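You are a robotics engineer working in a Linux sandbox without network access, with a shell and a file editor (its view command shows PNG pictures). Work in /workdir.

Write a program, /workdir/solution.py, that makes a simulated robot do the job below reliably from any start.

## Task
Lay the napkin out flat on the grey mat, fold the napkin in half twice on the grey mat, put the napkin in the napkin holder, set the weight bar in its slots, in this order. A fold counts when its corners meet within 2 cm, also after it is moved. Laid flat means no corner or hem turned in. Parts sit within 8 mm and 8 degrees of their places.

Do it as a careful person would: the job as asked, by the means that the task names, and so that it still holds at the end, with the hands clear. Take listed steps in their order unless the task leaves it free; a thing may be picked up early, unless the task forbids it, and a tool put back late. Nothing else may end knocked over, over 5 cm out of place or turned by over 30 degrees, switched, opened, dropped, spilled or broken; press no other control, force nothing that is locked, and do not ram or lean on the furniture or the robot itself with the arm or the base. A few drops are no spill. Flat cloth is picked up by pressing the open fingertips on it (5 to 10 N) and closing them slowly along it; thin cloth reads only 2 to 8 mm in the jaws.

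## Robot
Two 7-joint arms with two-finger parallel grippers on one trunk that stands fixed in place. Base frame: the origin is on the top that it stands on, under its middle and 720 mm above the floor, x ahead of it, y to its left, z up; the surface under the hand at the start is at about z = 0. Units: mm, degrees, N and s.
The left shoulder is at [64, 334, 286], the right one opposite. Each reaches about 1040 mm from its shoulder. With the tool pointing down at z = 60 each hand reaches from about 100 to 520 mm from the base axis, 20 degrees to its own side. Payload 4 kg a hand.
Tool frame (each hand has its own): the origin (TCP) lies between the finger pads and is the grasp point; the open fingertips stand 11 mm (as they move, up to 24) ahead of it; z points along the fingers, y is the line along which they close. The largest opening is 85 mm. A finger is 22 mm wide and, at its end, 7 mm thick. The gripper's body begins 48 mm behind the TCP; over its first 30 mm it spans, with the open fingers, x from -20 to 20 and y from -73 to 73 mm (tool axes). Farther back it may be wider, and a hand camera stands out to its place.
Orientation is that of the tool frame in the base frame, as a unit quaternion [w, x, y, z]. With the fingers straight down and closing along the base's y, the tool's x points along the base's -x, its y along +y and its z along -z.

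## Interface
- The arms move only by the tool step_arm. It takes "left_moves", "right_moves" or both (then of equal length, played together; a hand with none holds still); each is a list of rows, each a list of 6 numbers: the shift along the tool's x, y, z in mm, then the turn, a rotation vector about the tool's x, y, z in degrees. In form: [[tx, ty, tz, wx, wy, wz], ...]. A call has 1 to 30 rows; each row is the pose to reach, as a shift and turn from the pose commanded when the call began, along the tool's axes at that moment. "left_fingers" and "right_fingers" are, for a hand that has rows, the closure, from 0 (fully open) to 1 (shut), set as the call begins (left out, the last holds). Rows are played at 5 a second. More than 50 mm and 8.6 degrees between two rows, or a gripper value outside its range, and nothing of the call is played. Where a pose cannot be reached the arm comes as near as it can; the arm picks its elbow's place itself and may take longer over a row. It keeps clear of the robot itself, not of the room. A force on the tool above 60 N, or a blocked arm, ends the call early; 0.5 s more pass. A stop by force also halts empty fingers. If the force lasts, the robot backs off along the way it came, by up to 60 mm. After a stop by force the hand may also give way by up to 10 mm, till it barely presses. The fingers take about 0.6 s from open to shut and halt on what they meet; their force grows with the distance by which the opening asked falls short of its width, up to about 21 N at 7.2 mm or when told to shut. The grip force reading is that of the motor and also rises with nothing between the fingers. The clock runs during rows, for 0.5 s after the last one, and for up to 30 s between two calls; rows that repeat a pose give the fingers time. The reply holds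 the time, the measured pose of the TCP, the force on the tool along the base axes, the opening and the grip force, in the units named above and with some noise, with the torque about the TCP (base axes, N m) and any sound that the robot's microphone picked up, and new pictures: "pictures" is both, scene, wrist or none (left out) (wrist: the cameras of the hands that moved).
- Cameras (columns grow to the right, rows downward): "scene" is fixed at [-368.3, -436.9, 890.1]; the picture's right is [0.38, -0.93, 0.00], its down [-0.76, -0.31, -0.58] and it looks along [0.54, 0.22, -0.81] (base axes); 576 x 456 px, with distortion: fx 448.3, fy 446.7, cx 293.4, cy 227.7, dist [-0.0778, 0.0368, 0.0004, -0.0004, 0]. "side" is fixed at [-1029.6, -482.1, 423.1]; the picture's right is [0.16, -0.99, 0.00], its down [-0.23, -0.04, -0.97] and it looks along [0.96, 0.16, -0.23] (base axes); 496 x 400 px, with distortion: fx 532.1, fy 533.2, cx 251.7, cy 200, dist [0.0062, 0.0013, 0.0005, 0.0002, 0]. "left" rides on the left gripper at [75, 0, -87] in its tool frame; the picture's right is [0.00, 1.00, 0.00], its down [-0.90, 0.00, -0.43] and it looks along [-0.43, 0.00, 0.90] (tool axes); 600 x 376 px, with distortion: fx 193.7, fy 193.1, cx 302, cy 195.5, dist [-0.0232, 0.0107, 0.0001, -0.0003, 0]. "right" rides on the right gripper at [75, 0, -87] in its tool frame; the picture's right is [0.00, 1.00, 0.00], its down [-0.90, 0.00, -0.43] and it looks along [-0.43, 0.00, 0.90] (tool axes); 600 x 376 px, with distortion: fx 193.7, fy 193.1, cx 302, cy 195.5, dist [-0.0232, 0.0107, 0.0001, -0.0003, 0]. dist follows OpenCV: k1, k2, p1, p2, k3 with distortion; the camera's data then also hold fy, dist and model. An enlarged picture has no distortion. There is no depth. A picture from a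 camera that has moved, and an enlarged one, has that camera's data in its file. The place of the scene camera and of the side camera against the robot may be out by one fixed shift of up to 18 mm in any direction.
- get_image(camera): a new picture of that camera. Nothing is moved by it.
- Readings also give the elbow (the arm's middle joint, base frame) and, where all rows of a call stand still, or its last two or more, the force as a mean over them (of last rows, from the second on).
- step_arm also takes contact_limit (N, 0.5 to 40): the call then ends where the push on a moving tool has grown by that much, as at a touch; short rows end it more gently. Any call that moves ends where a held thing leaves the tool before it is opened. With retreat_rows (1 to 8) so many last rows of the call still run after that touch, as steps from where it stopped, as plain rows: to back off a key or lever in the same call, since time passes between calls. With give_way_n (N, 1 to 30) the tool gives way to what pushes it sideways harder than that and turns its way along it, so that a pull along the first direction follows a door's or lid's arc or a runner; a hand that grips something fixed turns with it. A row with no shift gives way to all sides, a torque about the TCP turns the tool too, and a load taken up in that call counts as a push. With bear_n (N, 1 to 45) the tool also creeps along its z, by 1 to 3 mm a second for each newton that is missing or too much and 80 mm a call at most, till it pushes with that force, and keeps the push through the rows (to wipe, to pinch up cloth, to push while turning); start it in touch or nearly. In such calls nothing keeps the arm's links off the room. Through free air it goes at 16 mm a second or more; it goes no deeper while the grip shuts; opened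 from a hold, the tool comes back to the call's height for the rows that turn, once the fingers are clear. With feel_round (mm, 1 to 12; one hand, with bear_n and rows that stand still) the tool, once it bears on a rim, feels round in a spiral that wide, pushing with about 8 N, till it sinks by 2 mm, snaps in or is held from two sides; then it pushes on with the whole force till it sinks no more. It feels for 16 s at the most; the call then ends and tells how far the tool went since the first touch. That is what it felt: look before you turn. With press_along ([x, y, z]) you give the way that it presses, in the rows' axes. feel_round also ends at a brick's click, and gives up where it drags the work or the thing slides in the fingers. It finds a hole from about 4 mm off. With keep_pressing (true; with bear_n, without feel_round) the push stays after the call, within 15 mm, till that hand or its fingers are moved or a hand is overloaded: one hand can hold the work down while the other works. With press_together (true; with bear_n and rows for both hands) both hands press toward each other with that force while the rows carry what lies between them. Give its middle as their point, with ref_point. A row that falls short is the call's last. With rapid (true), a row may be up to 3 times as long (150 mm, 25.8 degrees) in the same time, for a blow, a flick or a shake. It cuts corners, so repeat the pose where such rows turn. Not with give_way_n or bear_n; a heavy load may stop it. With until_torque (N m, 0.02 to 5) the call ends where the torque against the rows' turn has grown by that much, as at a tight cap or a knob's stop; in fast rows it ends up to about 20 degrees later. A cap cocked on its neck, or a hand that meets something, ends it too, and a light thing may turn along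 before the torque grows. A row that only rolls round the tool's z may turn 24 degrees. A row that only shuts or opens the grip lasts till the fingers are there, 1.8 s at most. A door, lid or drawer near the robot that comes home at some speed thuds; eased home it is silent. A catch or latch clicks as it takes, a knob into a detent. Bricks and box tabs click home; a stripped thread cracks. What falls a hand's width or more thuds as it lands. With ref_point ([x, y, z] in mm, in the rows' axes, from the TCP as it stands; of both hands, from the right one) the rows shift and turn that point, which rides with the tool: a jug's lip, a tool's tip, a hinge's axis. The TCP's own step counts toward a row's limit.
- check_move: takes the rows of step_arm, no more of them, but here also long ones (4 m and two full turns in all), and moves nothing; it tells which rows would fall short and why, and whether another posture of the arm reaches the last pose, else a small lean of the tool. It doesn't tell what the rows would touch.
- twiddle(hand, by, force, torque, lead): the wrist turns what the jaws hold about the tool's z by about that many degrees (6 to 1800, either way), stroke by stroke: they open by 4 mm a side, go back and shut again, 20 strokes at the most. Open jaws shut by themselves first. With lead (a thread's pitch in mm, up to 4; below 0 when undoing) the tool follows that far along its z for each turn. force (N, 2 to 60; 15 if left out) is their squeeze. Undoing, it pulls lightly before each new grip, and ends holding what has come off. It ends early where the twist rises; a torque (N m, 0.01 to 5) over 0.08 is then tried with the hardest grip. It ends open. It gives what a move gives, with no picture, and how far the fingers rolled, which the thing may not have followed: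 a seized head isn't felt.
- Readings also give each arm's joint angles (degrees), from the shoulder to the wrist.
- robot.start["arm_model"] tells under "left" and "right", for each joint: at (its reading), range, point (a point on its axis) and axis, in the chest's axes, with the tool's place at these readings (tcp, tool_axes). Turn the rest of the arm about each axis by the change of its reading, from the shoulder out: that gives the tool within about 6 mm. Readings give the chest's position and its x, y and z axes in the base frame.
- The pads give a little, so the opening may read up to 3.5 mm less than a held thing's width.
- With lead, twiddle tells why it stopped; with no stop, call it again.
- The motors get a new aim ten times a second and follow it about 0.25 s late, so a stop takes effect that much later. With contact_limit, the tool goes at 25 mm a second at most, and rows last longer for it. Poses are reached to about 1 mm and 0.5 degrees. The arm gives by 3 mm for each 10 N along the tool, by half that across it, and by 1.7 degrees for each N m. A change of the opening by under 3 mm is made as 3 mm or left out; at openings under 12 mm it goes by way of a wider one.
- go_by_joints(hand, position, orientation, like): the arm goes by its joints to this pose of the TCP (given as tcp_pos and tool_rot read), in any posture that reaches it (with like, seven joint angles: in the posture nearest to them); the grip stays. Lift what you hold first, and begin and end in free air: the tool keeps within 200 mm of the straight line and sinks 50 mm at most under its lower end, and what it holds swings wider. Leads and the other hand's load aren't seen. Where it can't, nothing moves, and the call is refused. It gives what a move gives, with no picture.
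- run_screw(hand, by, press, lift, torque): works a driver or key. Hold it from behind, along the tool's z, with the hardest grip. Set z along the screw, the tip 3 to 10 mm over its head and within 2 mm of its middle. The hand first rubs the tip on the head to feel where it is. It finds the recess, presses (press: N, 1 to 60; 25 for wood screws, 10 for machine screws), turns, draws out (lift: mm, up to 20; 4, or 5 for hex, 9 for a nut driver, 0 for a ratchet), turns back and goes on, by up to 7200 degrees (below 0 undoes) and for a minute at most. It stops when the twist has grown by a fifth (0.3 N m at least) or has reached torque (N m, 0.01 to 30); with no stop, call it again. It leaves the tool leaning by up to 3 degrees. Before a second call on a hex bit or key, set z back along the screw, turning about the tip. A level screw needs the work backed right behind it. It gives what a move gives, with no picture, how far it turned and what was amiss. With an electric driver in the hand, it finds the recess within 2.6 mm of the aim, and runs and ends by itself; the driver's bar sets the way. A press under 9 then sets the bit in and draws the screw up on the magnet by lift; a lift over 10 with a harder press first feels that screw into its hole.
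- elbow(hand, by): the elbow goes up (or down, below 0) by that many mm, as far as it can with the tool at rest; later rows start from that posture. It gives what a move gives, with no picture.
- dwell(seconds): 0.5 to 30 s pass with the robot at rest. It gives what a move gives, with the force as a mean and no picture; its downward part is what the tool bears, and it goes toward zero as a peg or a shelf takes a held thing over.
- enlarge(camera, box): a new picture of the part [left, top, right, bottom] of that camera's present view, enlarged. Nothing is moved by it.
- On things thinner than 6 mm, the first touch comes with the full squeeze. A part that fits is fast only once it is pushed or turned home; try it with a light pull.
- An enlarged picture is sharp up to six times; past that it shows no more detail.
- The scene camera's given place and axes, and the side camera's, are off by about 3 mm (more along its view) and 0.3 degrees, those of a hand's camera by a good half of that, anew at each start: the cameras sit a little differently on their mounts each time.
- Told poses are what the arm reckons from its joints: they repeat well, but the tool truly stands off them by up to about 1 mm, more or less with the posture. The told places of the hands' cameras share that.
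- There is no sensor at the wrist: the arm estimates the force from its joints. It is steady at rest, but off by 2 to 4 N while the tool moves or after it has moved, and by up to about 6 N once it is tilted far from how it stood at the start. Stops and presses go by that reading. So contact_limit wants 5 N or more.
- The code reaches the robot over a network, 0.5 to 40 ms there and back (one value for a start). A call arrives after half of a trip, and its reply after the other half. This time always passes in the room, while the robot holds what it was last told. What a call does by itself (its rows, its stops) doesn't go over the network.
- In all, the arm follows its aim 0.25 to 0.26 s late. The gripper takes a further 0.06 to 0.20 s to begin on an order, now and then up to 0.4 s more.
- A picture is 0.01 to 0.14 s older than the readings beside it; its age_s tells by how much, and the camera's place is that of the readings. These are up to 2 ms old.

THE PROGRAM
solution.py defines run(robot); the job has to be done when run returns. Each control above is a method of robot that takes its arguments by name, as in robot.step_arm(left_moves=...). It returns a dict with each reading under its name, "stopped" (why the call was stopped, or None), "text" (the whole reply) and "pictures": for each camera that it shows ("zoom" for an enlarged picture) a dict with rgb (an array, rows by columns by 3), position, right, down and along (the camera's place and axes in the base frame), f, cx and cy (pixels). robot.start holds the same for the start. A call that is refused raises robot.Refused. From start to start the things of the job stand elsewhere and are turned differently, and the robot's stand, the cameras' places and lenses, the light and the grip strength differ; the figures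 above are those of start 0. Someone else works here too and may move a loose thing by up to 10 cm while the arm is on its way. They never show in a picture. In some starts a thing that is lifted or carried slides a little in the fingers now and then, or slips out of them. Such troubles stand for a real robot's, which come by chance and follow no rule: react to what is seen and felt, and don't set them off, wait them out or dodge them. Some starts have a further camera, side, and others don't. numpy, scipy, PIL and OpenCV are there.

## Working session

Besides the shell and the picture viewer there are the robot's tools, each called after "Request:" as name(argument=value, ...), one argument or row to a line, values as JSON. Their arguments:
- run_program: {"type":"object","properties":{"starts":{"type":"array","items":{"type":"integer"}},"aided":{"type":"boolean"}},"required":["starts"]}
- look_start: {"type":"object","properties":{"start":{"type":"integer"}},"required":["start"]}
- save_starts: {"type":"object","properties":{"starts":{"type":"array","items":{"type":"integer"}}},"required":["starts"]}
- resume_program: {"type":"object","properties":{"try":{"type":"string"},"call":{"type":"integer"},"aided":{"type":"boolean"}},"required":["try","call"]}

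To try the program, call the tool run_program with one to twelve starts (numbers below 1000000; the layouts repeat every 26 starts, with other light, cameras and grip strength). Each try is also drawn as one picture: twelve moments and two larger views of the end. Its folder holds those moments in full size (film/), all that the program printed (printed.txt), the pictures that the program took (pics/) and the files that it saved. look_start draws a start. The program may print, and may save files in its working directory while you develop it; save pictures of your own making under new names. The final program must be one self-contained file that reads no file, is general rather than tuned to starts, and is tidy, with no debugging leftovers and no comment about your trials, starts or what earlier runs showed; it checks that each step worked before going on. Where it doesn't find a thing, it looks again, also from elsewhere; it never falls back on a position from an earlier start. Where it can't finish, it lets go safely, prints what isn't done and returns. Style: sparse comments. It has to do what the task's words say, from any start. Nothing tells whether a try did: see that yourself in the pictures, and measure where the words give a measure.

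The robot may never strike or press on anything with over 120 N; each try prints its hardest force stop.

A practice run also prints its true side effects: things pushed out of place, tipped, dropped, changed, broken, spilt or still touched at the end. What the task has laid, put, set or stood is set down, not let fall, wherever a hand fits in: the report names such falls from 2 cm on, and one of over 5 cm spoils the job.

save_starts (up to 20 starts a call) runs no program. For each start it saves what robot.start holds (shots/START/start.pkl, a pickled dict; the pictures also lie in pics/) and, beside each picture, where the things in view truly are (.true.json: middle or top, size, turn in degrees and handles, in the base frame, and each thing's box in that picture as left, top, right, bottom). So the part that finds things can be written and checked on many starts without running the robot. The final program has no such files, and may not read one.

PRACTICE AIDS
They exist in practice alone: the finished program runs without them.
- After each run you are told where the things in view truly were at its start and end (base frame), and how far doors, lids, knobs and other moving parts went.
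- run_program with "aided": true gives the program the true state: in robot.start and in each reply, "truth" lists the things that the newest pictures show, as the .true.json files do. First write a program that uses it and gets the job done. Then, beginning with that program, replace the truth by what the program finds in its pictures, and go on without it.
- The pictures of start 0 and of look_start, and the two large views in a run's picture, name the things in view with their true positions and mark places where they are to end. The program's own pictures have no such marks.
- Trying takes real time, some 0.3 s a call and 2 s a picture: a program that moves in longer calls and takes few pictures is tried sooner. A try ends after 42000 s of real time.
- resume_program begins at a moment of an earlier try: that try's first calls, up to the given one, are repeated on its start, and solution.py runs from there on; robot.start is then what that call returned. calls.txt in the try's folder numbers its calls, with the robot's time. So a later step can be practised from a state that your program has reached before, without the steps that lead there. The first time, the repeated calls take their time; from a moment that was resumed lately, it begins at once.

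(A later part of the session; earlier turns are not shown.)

```bash
cd /workdir && cat src/d_job.py
```

```text
class Job:
    def __init__(self, robot):
        self.robot = robot
        self.hands = Hands(robot)
        self.cloth = self.plan = self.mat = self.holder = self.stripe = None
        self.folds = 0
        self.stowed = self.done = False

    # Looking

    def look(self, place, R=slanted(), **options):
        self.hands.move({'right': [camera_pose(place, R)]}, pictures='wrist', **options)
        return self.hands.now['pictures']['right']

    def survey(self):
        """Takes both hands out of the way and looks down on the napkin."""
        hands = self.hands
        hands.move({hand: [(at(hands.tip(hand), max(hands.tip(hand)[2], 130)), hands.pose(hand)[1])] for hand in HANDS}, opening=OPENING)
        if np.linalg.norm(hands.tip('left') - hands.tip('right')) < 260:
            hands.shift({'right': (50, -200, 60)})
        hands.swing('right', ((420, -520, 250), tool(90)), [-28, 20, 0, 90, 0, 70, -70])
        hands.swing('left', camera_pose((380, -60, 520), tool(90, 270, 12)), [40, 15, 0, 70, 0, 90, 50])
        picture = self.robot.enlarge(camera='left', box=[110, 0, 490, 238])['pictures']['zoom']
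        if self.mat is None:
            self.mat = locate(picture, solid, MAT, 0, (60, -330), (320, -30), range(-6, 7, 2))[1]
        self.plan = Plan(picture, (-40, -440), (720, 240), 2.0)
        self.cloth = Cloth(self.plan, largest(self.plan.cloth()))
        return self.cloth

    def find_holder(self):
        low, high = (-20, -760), (330, -420)
        for place in ((170, -570, 400), (120, -640, 450), (240, -520, 450)):
            score, centre, yaw = locate(self.look(place, opening=0), solid, HOLDER, RIM, low, high, range(-20, 21, 2))
            if score > 0.3:
                self.holder = locate(self.look(at(centre, 300)), solid, HOLDER, RIM, centre - 12, centre + 12, [yaw])[1:]
                return
        raise Failed('the napkin holder was not found')

    # Laying flat

    def draw_out(self):
        """Drags the far side away from the robot, which brings the near hem within reach and straightens it."""
        cloth, ends = self.cloth, {}
        for hand, side in zip(HANDS, (1, -1)):
            end = cloth.outline[np.argmax(cloth.outline @ (0.6 * cloth.far + 0.8 * side * left_of(cloth.far)))]
            ends[hand] = cloth.inside(end, 20)
        half = min(np.linalg.norm(ends['left'] - ends['right']) + 40, SIDE - 50) / 2
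        self.hands.drag({hand: (p, reachable(hand, p, 0, free=True)) for hand, p in ends.items()},
                        {hand: ((620, -30 + side * half), tool(0)) for hand, side in zip(HANDS, (1, -1))})

    def plough(self, edge, goals, openings):
        """Takes two corners: one finger pins the cloth while the other pushes the hem up into a ridge."""
        hands = self.hands
        hands.pinch(goals, openings)
        span = np.linalg.norm(hands.tip('left') - hands.tip('right'))
        hands.carry({hand: [(hands.tip(hand) + at(-10 * edge.out, 40), tool(edge.yaws[hand]))] for hand in HANDS}, pace=20)
        return span

    def take_corners(self, edge, guesses):
        hands, goals, ahead = self.hands, {}, 3 - BITE / 2
        hands.hover(edge.goals(guesses, ahead), BITE + 6)
        for hand, guess in guesses.items():
            corner, *hems = hands.corner(hand, guess, edge.out + edge.sides[hand])
            across, along = sorted(hems, key=lambda hem: abs(hem @ edge.out))
            turn = np.clip(heading((-across @ edge.sides[hand], across @ edge.out)), -15, 15)
            turn *= np.sign(left_of(edge.out) @ edge.sides[hand])
            out = direction(heading(edge.out) + turn)
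            goals[hand] = (corner + ahead * out + INSET * direction(heading(-edge.sides[hand]) + turn),
                           tool(edge.yaws[hand] + turn, heading(-out), 2.7))
        return self.plough(edge, goals, BITE + 6) + 2 * INSET

    def outer_corner(self, hand, edge, guess, level=1.5):
        """The corner of all layers together, from the hems beside it."""
        plan = self.hands.plan(hand, guess, level)
        mask = plan.cloth()
        end = plan.edge(mask, edge.place(hand, guess, 0, 14), edge.out, 4)
        return plan.edge(mask, end - 18 * edge.out, edge.sides[hand]) + 18 * edge.out

    def pinch_fold(self, hand, guess, inward, yaw, level):
        """Takes a fold from above, one finger outside it."""
        hands, bite, opening = self.hands, 22, 31
        plan = hands.plan(hand, guess, level)
        grip = plan.edge(plan.cloth(), guess + 15 * inward, -inward) + (bite - opening / 2) * inward
        hands.move({hand: [(at(grip, 35), tool(yaw))]}, opening=opening)
        hands.pinch({hand: (grip, tool(yaw, heading(inward), 3))}, opening)
        return grip

    def take_open_corner(self, onward):
        """The left hand raises the fold, so that the right can get a finger under both layers and run along their hem."""
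        hands, far, yaw = self.hands, -left_of(onward), heading(onward)
        _, crease, corner, _ = self.cloth.square
        R = tool(yaw + 90, yaw, 55)

        def ramp(p, z, opening):
            return at(p, z + 6) - opening / 2 * R[:, 1] * np.sign(-R[2, 1]), R
        hands.move({'left': [((330, -100, 120), tool(90))], 'right': [((420, -400, 150), tool(135))]}, opening=70)
        hands.move({'left': [(at(crease + 70 * onward + 6 * far, HOVER), tool(yaw))],
                    'right': [ramp(crease + 75 * far - 70 * onward, 30, 64)]}, pictures='wrist', opening=64)
        grip = self.pinch_fold('left', crease + 50 * onward, far, yaw, 5.0)
        self.note('pinched')
        start = grip + 30 * far + ((crease - grip) @ onward + 18) * onward
        hands.carry({'left': [(at(grip, 30), tool(yaw)), (at(grip + 3 * far, 50), tool(yaw, yaw + 180, 18))]}, pace=15)
        hands.move({'right': [ramp(start - 45 * onward, 3, 64)]}, pace=25)
        self.note('raised')
        hands.move({'right': [ramp(start, 3, 64)]}, pace=15)
        end = grip + 152 * far + ((corner - grip) @ onward + 18) * onward
        gap = self.gap
        hands.move({'right': [ramp(start + 30 * far, 2, 44)], 'left': [(at(grip, 28), tool(yaw, yaw + 180, 10))]},
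                   opening={'left': 0, 'right': 44}, pace=15)
        for opening in (24, gap):
            hands.move({'right': [ramp(start + 36 * far, 3, opening)]}, opening=opening)
        self.note('narrow')
        hands.move({'right': [ramp(end, 2, gap)], 'left': [(at(grip, 14), tool(yaw))]}, pace=12)
        self.note('traced')
        hands.move({'right': [ramp(end, 3, 0)]}, opening=0)
        hands.carry({'left': [(at(grip - 8 * far, 8), tool(yaw))]})
        hands.stay(['left'], 1, opening=40)
        hands.rise(['left'])
        self.note('held')
        hands.check_grip(['right'])

    def note(self, tag):
        pass

    def shake_out(self):
        """Hangs the napkin by its near corners and lays it down toward the robot."""
        hands, cloth = self.hands, self.cloth
        far = unit(left_of(cloth.square[1] - cloth.square[0]))
        self.take_corners(Edge(-far, left_of(far), dict.fromkeys(HANDS, heading(far) + 90)), dict(zip(HANDS, cloth.square[:2])))
        edge = Edge(direction(0), direction(90), dict.fromkeys(HANDS, 90))
        start = (hands.tip('left') + hands.tip('right'))[:2] / 2
        hem = {hand: np.array([150, -90]) + side * (SIDE / 2 + 1) for hand, side in edge.sides.items()}
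        hands.carry(edge.route(hem, (start[0] - 70, 170, 0), (375, 400, 0)), pace=35)
        hands.carry(edge.route(hem, (365, 325, 0), (215, 135, 15), (90, 50, 27), (32, 39, 27)), pace=30)
        hands.stay(HANDS, 1, opening=50)
        hands.shift({hand: (30, 0, 60) for hand in HANDS})

    def slide_home(self):
        """Draws the open napkin onto the mat, as near to the robot's feet as it fits."""
        cloth = self.cloth
        far, near_right = direction(-3), np.array([36.0, -277.0])
        targets = {'left': near_right + SIDE * left_of(far), 'right': near_right}
        tools = {'left': tool(0, 180, 25), 'right': tool(0, 222, 34)}
        starts, ends = {}, {}
        for hand, corner, side in (('left', 0, -1), ('right', 1, 1)):
            starts[hand] = cloth.square[corner] + 32 * cloth.far + 32 * side * left_of(cloth.far), tools[hand]
            ends[hand] = targets[hand] + 32 * far + 32 * side * left_of(far), tools[hand]
        self.hands.drag(starts, ends, pace=15)

    # Folding

    def tuck(self, edge, posts, shorts, level=0.0):
        """Slides the top layer up to a finger that stands just outside the hem below it."""
        hands = self.hands
        openings = [{hand: 4 + share * (shorts[hand] - 1) for hand in posts} for share in (1, 0.5, 0)]
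        hands.one_finger(posts, -edge.out, edge.yaws, openings, 2.5, level)
        hands.rise(posts, 7 + level)
        hands.rise(posts, 45, opening=16)

    def skew(self):
        """Stretches one diagonal, so that the first fold falls with its upper layer a little to the left."""
        hands, corners = self.hands, self.cloth.square
        excess = np.linalg.norm(corners[0] - corners[2]) - np.linalg.norm(corners[1] - corners[3])
        way = unit(corners[3] - corners[1])
        post, start = corners[1] + 22 * way, corners[3] - 22 * way
        pin = post, reachable('right', post, 0, free=True)
        hands.drag({'left': (start, tool(45)), 'right': pin},
                   {'left': (start + np.clip(20 + 0.64 * excess, 0, 30) * way, tool(45)), 'right': pin}, pace=4)

    def first_fold(self):
        """Hangs the napkin by its far corners, lays the near half down turned over and the far half on top of it."""
        hands, cloth = self.hands, self.cloth
        self.stripe = self.plan.first_stripe(cloth.square[1:3].mean(0), left_of(cloth.far))
        span = self.take_corners(Edge(cloth.far, left_of(cloth.far), dict.fromkeys(HANDS, heading(cloth.far) + 90)),
                                 {'left': cloth.square[3], 'right': cloth.square[2]})
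        half = np.clip(span + 3, SIDE, SIDE + 5) / 2
        edge = Edge(direction(0), direction(90), dict.fromkeys(HANDS, 90))
        hem = np.array([self.mat[0] + MAT[0][1] - 12, -107])
        corners = {hand: hem + side * half for hand, side in edge.sides.items()}
        hands.carry(edge.route(corners, (-8, 170, 0), (-8, 300, 0), (27, 372, 0)), pace=35)
        hands.carry(edge.route(corners, (2, 337, 0), (-58, 312, 0), (-148, 232, 12), (-238, 140, 24)), pace=28)
        hands.carry(edge.route(corners, (-178, 150, 12), (-118, 110, 0)), pace=28, pictures='wrist')
        for station, options in (((-78, 62, 0), {'pictures': 'wrist'}), (({'left': -37, 'right': -27}, 39, 0), {})):
            corners = {hand: hands.corner(hand, p, edge.out + edge.sides[hand], 5.0)[0] for hand, p in corners.items()}
            middle = (corners['left'][1] + corners['right'][1]) / 2 + STAGGER
            aims = {hand: np.array([p[0], middle]) + half * edge.sides[hand] for hand, p in corners.items()}
            hands.carry(edge.route(aims, station), pace=22, **options)
        hands.stay(HANDS, 1, opening=50)
        self.folds = 1
        hands.move({hand: [(at(p, 50), R)] for hand, (p, R) in edge.goals(aims, -22, 10).items()})
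        hands.stay(HANDS, 1, opening=0)
        hands.press(edge.goals(aims, -22, 10), 0, 6.0, 2.0)
        hands.rise(HANDS)
        self.check_hems(edge, corners)

    def check_hems(self, edge, corners):
        pass

    def second_fold(self):
        """Turns the right half of the strip over onto the left half."""
        hands = self.hands
        near_left, near_right, far_right, far_left = self.cloth.square
        onward = unit(far_left + near_left - far_right - near_right)
        yaws = {'left': heading(onward) - 90, 'right': heading(onward) + 90}
        self.take_open_corner(onward)
        edge = Edge(-onward, left_of(onward), yaws)
        hands.hover(edge.goals({'left': near_right}, -10, 18, -8), 70, 62)
        crease = self.outer_corner('left', edge, near_right, 4)
        goal = edge.place('left', crease, 3 - BITE / 2, 3), tool(yaws['left'])
        hands.move({'left': [(at(goal[0], 30), goal[1])]}, opening=BITE + 6)
        hands.pinch({'left': goal}, BITE + 6)
        self.note('crease')
        edge = Edge(onward, left_of(onward), yaws)
        start = {hand: hands.tip(hand)[:2] + INSET * edge.sides[hand] for hand in HANDS}
        start['left'] += onward * ((start['right'] - start['left']) @ onward)
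        hands.carry(edge.route(start, (10, 45, {'left': 0, 'right': -45}), (45, 95, {'left': 0, 'right': -20}), (125, 130, 0), (190, 120, 0)), pace=28)
        hands.raise_elbows()
        hands.carry(edge.route(start, (215, 115, 0)), pace=28, pictures='wrist')
        self.note('over')
        aims = {hand: self.outer_corner(hand, edge, guess - 12 * onward) for hand, guess in zip(HANDS, (near_left, far_left))}
        aims['right'] += 4 * edge.sides['left']
        aims['left'] += edge.sides['left'] * ((start['left'] - start['right'] - aims['left'] + aims['right']) @ edge.sides['left'])
        hands.carry(edge.route(aims, ({'left': -76, 'right': -65}, {'left': 60, 'right': 45}, {'left': 0, 'right': 20}),
                               ({'left': -36, 'right': -15}, {'left': 30, 'right': 12}, {'left': 0, 'right': 30})), pace=22)
        self.note('placed')
        hands.stay(HANDS, 1, opening={'left': 60, 'right': 24})
        hands.shift({'left': (0, 0, 20), 'right': at(25 * onward, 25)}, pace=15)
        hands.rise(HANDS)
        self.folds = 2
        self.note('released')

    # Putting away

    def put_away(self):
        """Takes the napkin by the middle of its last fold and trails it over the holder's rim."""
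        hands, cloth, bite, opening = self.hands, self.cloth, 22, 31
        self.find_holder()
        centre, yaw = self.holder
        inward = left_of(cloth.far)
        R = tool(heading(inward) + 90)
        hands.move({'right': [((380, -400, 200), tool(90))]})
        hands.hover({'right': (cloth.centre - 80 * inward, R)}, opening, 110)
        plan = Plan(hands.now['pictures']['right'], cloth.centre - 170, cloth.centre + 170, 10.0, 1.0)
        grip = plan.edge(largest(plan.cloth()), cloth.centre, -inward, 10) + (bite - opening / 2) * inward
        hands.pinch({'right': (grip, tool(heading(inward) + 90, heading(inward), 3))}, opening)
        hands.carry({'right': [(at(grip - 10 * inward, 50), R), (at(grip - 70 * inward, 90), R)]}, pace=25)

        def route(*stations):
            places = [centre + x * direction(yaw) + y * left_of(direction(yaw)) for x, y, _, _ in stations]
            return {'right': [(at(p, z), reachable('right', p, yaw + turn)) for p, (_, _, z, turn) in zip(places, stations)]}
        hands.carry(route((260, 180, 90, 180), (280, 70, 90, 165), (270, -20, 90, 130)), pace=35)
        hands.carry(route((200, -34, 90, 95), (110, -26, 90, 86), (30, -10, 80, 87), (-30, -2, 52, 87), (-81, 0, 27, 87)), pace=28)
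        hands.stay(['right'], 1, opening=44)
        self.stowed = True
        hands.rise(['right'], 110)

    def napkin_in_holder(self):
        centre, _ = self.holder
        picture = self.look(at(centre + [55, 0], 330), opening=0)
        self.plan = Plan(picture, centre - 170, centre + 170, 12.0, 1.0)
        return Cloth(self.plan, largest(self.plan.cloth()))

    def tidy(self):
        """Evens the napkin's corners again where carrying has drawn the top layer back."""
        for _ in range(3):
            cloth = self.napkin_in_holder()
            edge = Edge(cloth.far, left_of(cloth.far), {'right': heading(cloth.far) + 90})
            hem = self.plan.edge(self.plan.cloth(), edge.place('right', cloth.square[2], 0, 18), edge.out)
            stripe = self.plan.first_stripe(hem - 5 * edge.sides['right'], -edge.out)
            if stripe is None or self.stripe is None or stripe - self.stripe < 9:
                return
            self.tuck(edge, {'right': hem + 1.5 * edge.out}, {'right': stripe - self.stripe}, 4.0)

    def find_bar(self):
        for place in ((330, -560, 380), (400, -640, 450), (330, -420, 450)):
            score, centre, yaw = locate(self.look(place, opening=0), slender, BAR, 10, (170, -800), (480, -300), range(0, 180, 2))
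            if score > 0.08:
                return centre, yaw
        raise Failed('the weight bar was not found')

    def sight_bar(self, centre, yaw, z, reach):
        picture = self.hands.now['pictures']['right']
        score, centre, yaw = locate(picture, slender, BAR, z, centre - reach, centre + reach, yaw + np.arange(-8, 9, 2))
        if score < 0.08:
            raise Failed('the weight bar is not where it was expected')
        return centre, yaw

    def set_bar(self):
        hands = self.hands

        def grasp(p, along, bottom):
            R = slanted(along - 90)
            return at(p, bottom + 24) + 9 * R[:, 2], R
        centre, along = self.find_bar()
        hands.move({'right': [grasp(centre + 20 * direction(along - 90), along, 65)]}, opening=50, pictures='wrist')
        centre, along = self.sight_bar(centre, along, 10, 40)
        hands.move({'right': [grasp(centre, along, 35), grasp(centre, along, 0)]}, pace=20)
        hands.stay(['right'], 1, opening=0)
        hands.carry({'right': [grasp(centre, along, 20)]}, pace=15, pictures='wrist')
        if not 17 < hands.width('right') < 28:
            raise Failed('the weight bar is not in the fingers')
        seen, turned = self.sight_bar(centre, along, 30, 10)
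        slots, yaw = self.holder
        aim = yaw + 90 + along - turned
        place = slots + Rotation.from_euler('z', aim - along, degrees=True).apply(at(centre - seen, 0))[:2]
        hands.carry({'right': [grasp(centre, along, POSTS + 8), grasp(place, aim, POSTS + 8)]}, pace=25)
        hands.move({'right': [grasp(place, aim, RIM - 4)]}, pace=6, contact_limit=6.0)
        hands.stay(['right'], 1, opening=50)
        hands.move({'right': [grasp(place, aim, 110)]})

    def bar_in_slots(self):
        centre, yaw = self.holder
        for side in (1, -1):
            end = centre + side * 124.7 * direction(yaw + 90)
            score, seen, _ = locate(self.look(at(end, 300), opening=0), solid, BAR_END, RIM + 8, end - 8, end + 8, [yaw + 90])
            if score < 0.15 or abs((seen - end) @ direction(yaw)) > 4:
                return False
        return True

    # The order of things

    def let_go(self):
        """Sets down what is still held and takes the hands up."""
        hands = self.hands
        holding = [hand for hand in HANDS if hands.holds(hand)]
        if holding:
            hands.rise(holding, 30, contact_limit=8.0)
            hands.stay(holding, 1, opening=50)
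        hands.move({hand: [(at(hands.tip(hand), max(hands.tip(hand)[2], 110)), hands.pose(hand)[1])] for hand in HANDS})

    def next_step(self):
        if self.stowed:
            self.tidy()
            self.set_bar()
            self.done = self.bar_in_slots() or True
            return
        cloth = self.survey()
        if self.folds == 2 and cloth.measures(SIDE / 2, SIDE / 2, 25, 0.85):
            self.put_away()
        elif self.folds == 1 and cloth.measures(SIDE, SIDE / 2, 24, 0.88):
            self.second_fold()
        elif self.folds:
            self.done = True
        elif not cloth.measures(SIDE, SIDE, 24, 0.92):
            if cloth.corners[:2, 0].min() < 230:
                self.draw_out()
            else:
                self.shake_out()
        elif cloth.centre[0] > 280:
            self.skew()
            self.survey()
            self.slide_home()
        else:
            self.first_fold()


def run(robot):
    job = Job(robot)
    troubles = 0
    for _ in range(14):
        try:
            job.next_step()
        except (Failed, robot.Refused) as trouble:
            print(trouble)
            troubles += 1
            try:
                job.let_go()
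            except (Failed, robot.Refused):
                pass
        if job.done or troubles > 2:
            return
```

```bash
cd /workdir && cat src/a_core.py src/c_hands.py
```

```text
"""Lay a napkin flat, fold it twice, put it in its holder and set the weight bar on it."""
from itertools import combinations

import cv2
import numpy as np
from scipy.spatial.transform import Rotation

HANDS = ('left', 'right')
TIP = 24.0                                 # shut fingertips ahead of the TCP
WRIST = 333.0                              # wrist behind the shut fingertips
CAMERA = np.array([75.0, 0.0, -87.0])      # hand camera in the tool frame
OPENING = 85.0
BASES = {'left': np.array([60.0, 330.0]), 'right': np.array([60.0, -330.0])}
BASE_RADIUS = 46.0                         # of the arms' feet and of the trunk's foot
HOVER = 75.0

SIDE = 375.0                               # of the napkin
BITE, INSET = 31.0, 7.5                    # cloth gathered at a corner; fingers' middle from the side hem
STAGGER = 3.0                              # between two layers, so that the lower can be wedged under the upper
MAT = [(0, 230, 260)]                      # shapes seen from above, as boxes: offset, half length, half width
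HOLDER = [(0, 117.5, 117.5)]
BAR = [(-68, 54, 5), (68, 54, 5), (-124.7, 3.3, 14), (124.7, 3.3, 14)]
BAR_END = [(0, 3.3, 14)]
KNOB = [(0, 11, 11)]
RIM, POSTS = 20.0, 42.0                    # heights of the holder


class Failed(Exception):
    pass


def unit(v):
    v = np.asarray(v, float)
    return v / max(np.linalg.norm(v), 1e-9)


def heading(v):
    return float(np.degrees(np.arctan2(v[1], v[0])))


def direction(degrees):
    return np.array([np.cos(np.radians(degrees)), np.sin(np.radians(degrees))])


def left_of(v):
    return np.array([-v[1], v[0]])


def wrap(degrees, low, period=180.0):
    return (degrees - low) % period + low


def at(p, z):
    return np.array([p[0], p[1], z], float)


def each(value, hand):
    return value[hand] if isinstance(value, dict) else value


def tool(yaw, toward=180.0, lean=0.0):
    """Fingers down, closing along the heading yaw + 90, their tips swung to the heading `toward`."""
    axis = at(-left_of(direction(toward)), 0)
    turn = Rotation.from_rotvec(axis * lean, degrees=True) * Rotation.from_euler('z', yaw, degrees=True)
    return turn.as_matrix() @ np.diag([-1.0, 1.0, -1.0])


def slanted(yaw=0.0):
    """The tool leaning so that its camera looks straight down."""
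    return tool(yaw, yaw + 180, 25)


def reachable(hand, p, yaw, free=False):
    """The most upright tool that reaches p; unless free, it leans only about its closing axis."""
    out = np.asarray(p[:2]) - BASES[hand]
    back = unit(out) if free else direction(yaw) * np.sign(direction(yaw) @ out)
    for lean in range(0, 41):
        if np.linalg.norm(out + back * WRIST * np.sin(np.radians(lean))) > 268:
            return tool(yaw, heading(-back), lean)
    return None


def touch_height(R, opening):
    """Height of the shut fingertips' place at which the fingers meet the table."""
    drawn_back = np.interp(opening, [0, 40, 50, 65, 85], [0, 0, 1.5, 5, 12])
    return 11 * abs(R[2, 0]) + (7 + opening / 2) * abs(R[2, 1]) + drawn_back * R[2, 2]


class Arms:
    """Moves the hands; a pose is (place of the shut fingertips, rotation matrix)."""

    def __init__(self, robot):
        self.robot = robot
        self.now = robot.start
        self.shut = dict.fromkeys(HANDS, False)

    def pose(self, hand):
        w, x, y, z = self.now[hand + '_tool_rot']
        R = Rotation.from_quat([x, y, z, w]).as_matrix()
        return np.array(self.now[hand + '_tcp_pos'], float) + TIP * R[:, 2], R

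    def tip(self, hand):
        return self.pose(hand)[0]

    def width(self, hand):
        return self.now[hand + '_grip_width']

    def force(self, hand):
        return np.array(self.now[hand + '_wrist_force'], float)

    def step(self, rows, opening=None, **options):
        for hand, moves in rows.items():
            options[hand + '_moves'] = moves
            if opening is not None:
                options[hand + '_fingers'] = float(1 - each(opening, hand) / OPENING)
                self.shut[hand] = each(opening, hand) == 0
        self.now = self.robot.step_arm(**options)
        stopped = self.now['stopped']
        if stopped and 'held thing' not in stopped and 'contact_limit' not in options:
            raise Failed('an arm was stopped: ' + stopped)
        return not stopped

    def stay(self, hands, rows=1, **options):
        return self.step({hand: [[0.0] * 6] * rows for hand in hands}, **options)

    def move(self, routes, pace=44.0, **options):
        """Takes each hand through its list of poses, in step with the other. False if it was stopped."""
        paths = {hand: [self.pose(hand)] for hand in routes}
        for leg in range(max(map(len, routes.values()))):
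            legs, count = {}, 1
            for hand, route in routes.items():
                p0, R0 = paths[hand][-1]
                p1, R1 = route[min(leg, len(route) - 1)]
                turn = Rotation.from_matrix(R0.T @ R1).as_rotvec()
                legs[hand] = p0, p1 - p0, R0, turn
                count = max(count, np.linalg.norm(p1 - p0) / pace, np.degrees(np.linalg.norm(turn)) / 7.8)
            count = int(np.ceil(count))
            for hand, (p0, shift, R0, turn) in legs.items():
                paths[hand] += [(p0 + shift * k / count, R0 @ Rotation.from_rotvec(turn * k / count).as_matrix())
                                for k in range(1, count + 1)]
        total = len(next(iter(paths.values())))
        for first in range(1, total, 30):
            rows = {hand: self.rows(hand, path[first:first + 30]) for hand, path in paths.items()}
            if not self.step(rows, **options):
                return False
            if any(np.linalg.norm(self.tip(hand) - path[:first + 30][-1][0]) > 12 for hand, path in paths.items()):
                raise Failed('an arm could not reach its place')
        return True

    def rows(self, hand, path):
        p0, R0 = self.pose(hand)
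        return [[*map(float, R0.T @ (p - TIP * R[:, 2] - p0 + TIP * R0[:, 2])),
                 *map(float, Rotation.from_matrix(R0.T @ R).as_rotvec(degrees=True))] for p, R in path]

    def swing(self, hand, pose, like):
        """Goes to a pose by the joints, in the posture nearest to the given angles."""
        p, R = pose
        x, y, z, w = map(float, Rotation.from_matrix(R).as_quat())
        self.now = self.robot.go_by_joints(hand=hand, position=list(map(float, p - TIP * R[:, 2])), orientation=[w, x, y, z], like=like)
        if self.now['stopped']:
            raise Failed('an arm was stopped: ' + self.now['stopped'])

    def raise_elbows(self):
        for hand in HANDS:
            if abs(self.now[hand + '_joint angles'][2]) > 55:
                self.now = self.robot.elbow(hand=hand, by=300)

    def shift(self, shifts, **options):
        return self.move({hand: [(self.tip(hand) + d, self.pose(hand)[1])] for hand, d in shifts.items()}, **options)


def camera_pose(place, R):
    return np.asarray(place, float) - R @ CAMERA + TIP * R[:, 2], R


class Hands(Arms):
    """What the fingers can do with cloth. Goals map a hand to (place on the table, rotation matrix)."""

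    def hover(self, goals, opening=None, height=HOVER, **options):
        self.move({hand: [(at(p, height), R)] for hand, (p, R) in goals.items()}, opening=opening, pictures='wrist', **options)

    def rise(self, hands, height=HOVER, **options):
        self.move({hand: [(at(self.tip(hand), height), self.pose(hand)[1])] for hand in hands}, **options)

    def press(self, goals, opening, force=8.0, level=0.0):
        """Sets the fingertips down; gives the height at which each hand found the cloth."""
        lowest = {hand: touch_height(R, each(opening, hand)) for hand, (_, R) in goals.items()}
        self.move({hand: [(at(p, level + z + lowest[hand]), R) for z in (25, 1.5)] for hand, (p, R) in goals.items()}, pace=25)
        for _ in range(5):
            self.stay(goals, 2, bear_n=force)
            if all(-self.force(hand) @ self.pose(hand)[1][:, 2] > force - 2.5 for hand in goals):
                break
        return {hand: self.tip(hand)[2] - lowest[hand] for hand in goals}

    def glide(self, goals, opening, floors, **options):
        self.move({hand: [(at(p, floors[hand] + touch_height(R, each(opening, hand))), R)] for hand, (p, R) in goals.items()},
                  opening=opening, **options)

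    def drag(self, starts, ends, pace=20):
        """Presses shut fingers on the cloth and slides it."""
        self.hover(starts, 0)
        self.glide(ends, 0, self.press(starts, 0), pace=pace)
        self.shift({hand: -70 * self.pose(hand)[1][:, 2] for hand in ends})

    def pinch(self, goals, opening):
        """Gathers a ridge of cloth in each hand; one that wedges the fingers settles when they let go and shut again."""
        self.press(goals, opening)
        self.stay(goals, 1, bear_n=8.0, opening=0)
        for opening in (24, 32, 40):
            wedged = [hand for hand in goals if self.width(hand) > 5.5]
            if wedged:
                self.stay(wedged, 1, opening=opening)
                self.stay(wedged, 1, opening=0)
        self.check_grip(goals)

    def holds(self, hand):
        return self.shut[hand] and self.width(hand) > 0.6

    def check_grip(self, hands):
        if not all(self.holds(hand) for hand in hands):
            raise Failed('the fingers are empty')

    def carry(self, routes, **options):
        if not self.move(routes, **options):
            self.stay(routes)
            self.check_grip(routes)
            self.move({hand: route[-1:] for hand, route in routes.items()}, **options)
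        self.check_grip(routes)

    def one_finger(self, posts, way, yaws, openings, gap, level=0.0):
        """One finger of each hand stands at its post, pressing, while the other moves just above the table."""
        def goals(opening):
            lean = {hand: min(np.degrees(np.arcsin(gap / (each(opening, hand) + 7))), 10) for hand in posts}
            return {hand: (p + each(opening, hand) / 2 * way, tool(yaws[hand], heading(way), lean[hand]))
                    for hand, p in posts.items()}
        self.move({hand: [(at(p, 45), R)] for hand, (p, R) in goals(openings[0]).items()}, opening=openings[0])
        floors = self.press(goals(openings[0]), openings[0], 7.0, level)
        for opening in openings[1:]:
            self.glide(goals(opening), opening, floors)

    def plan(self, hand, middle, level=1.5, reach=110):
        """The surroundings of a point in the hand's newest picture."""
        return Plan(self.now['pictures'][hand], middle - reach, middle + reach, level, 0.75, fingers=True)

    def corner(self, hand, guess, outward, level=1.5):
        plan = self.plan(hand, guess, level)
        found = plan.corner(plan.cloth(), guess, unit(outward))
        if found is None:
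            raise Failed('a corner of the napkin is not where it was expected')
        return found


class Edge:
    """The side of the napkin that the hands work on: its outward direction, and each hand's end and yaw."""

    def __init__(self, out, left, yaws):
        self.out, self.sides, self.yaws = out, {'left': left, 'right': -left}, yaws

    def place(self, hand, corner, ahead, inset=INSET):
        return corner + ahead * self.out - inset * self.sides[hand]

    def goals(self, corners, ahead, inset=INSET, lean=0.0):
        return {hand: (self.place(hand, p, each(ahead, hand), each(inset, hand)), tool(self.yaws[hand], heading(-self.out), each(lean, hand)))
                for hand, p in corners.items()}

    def route(self, corners, *stations):
        """Poses beside the corners; a station is (how far ahead, height, lean of the tips against that way)."""
        return {hand: [(at(self.place(hand, p, each(ahead, hand)), each(z, hand)), tool(self.yaws[hand], heading(-self.out), each(lean, hand)))
                       for ahead, z, lean in stations] for hand, p in corners.items()}
```

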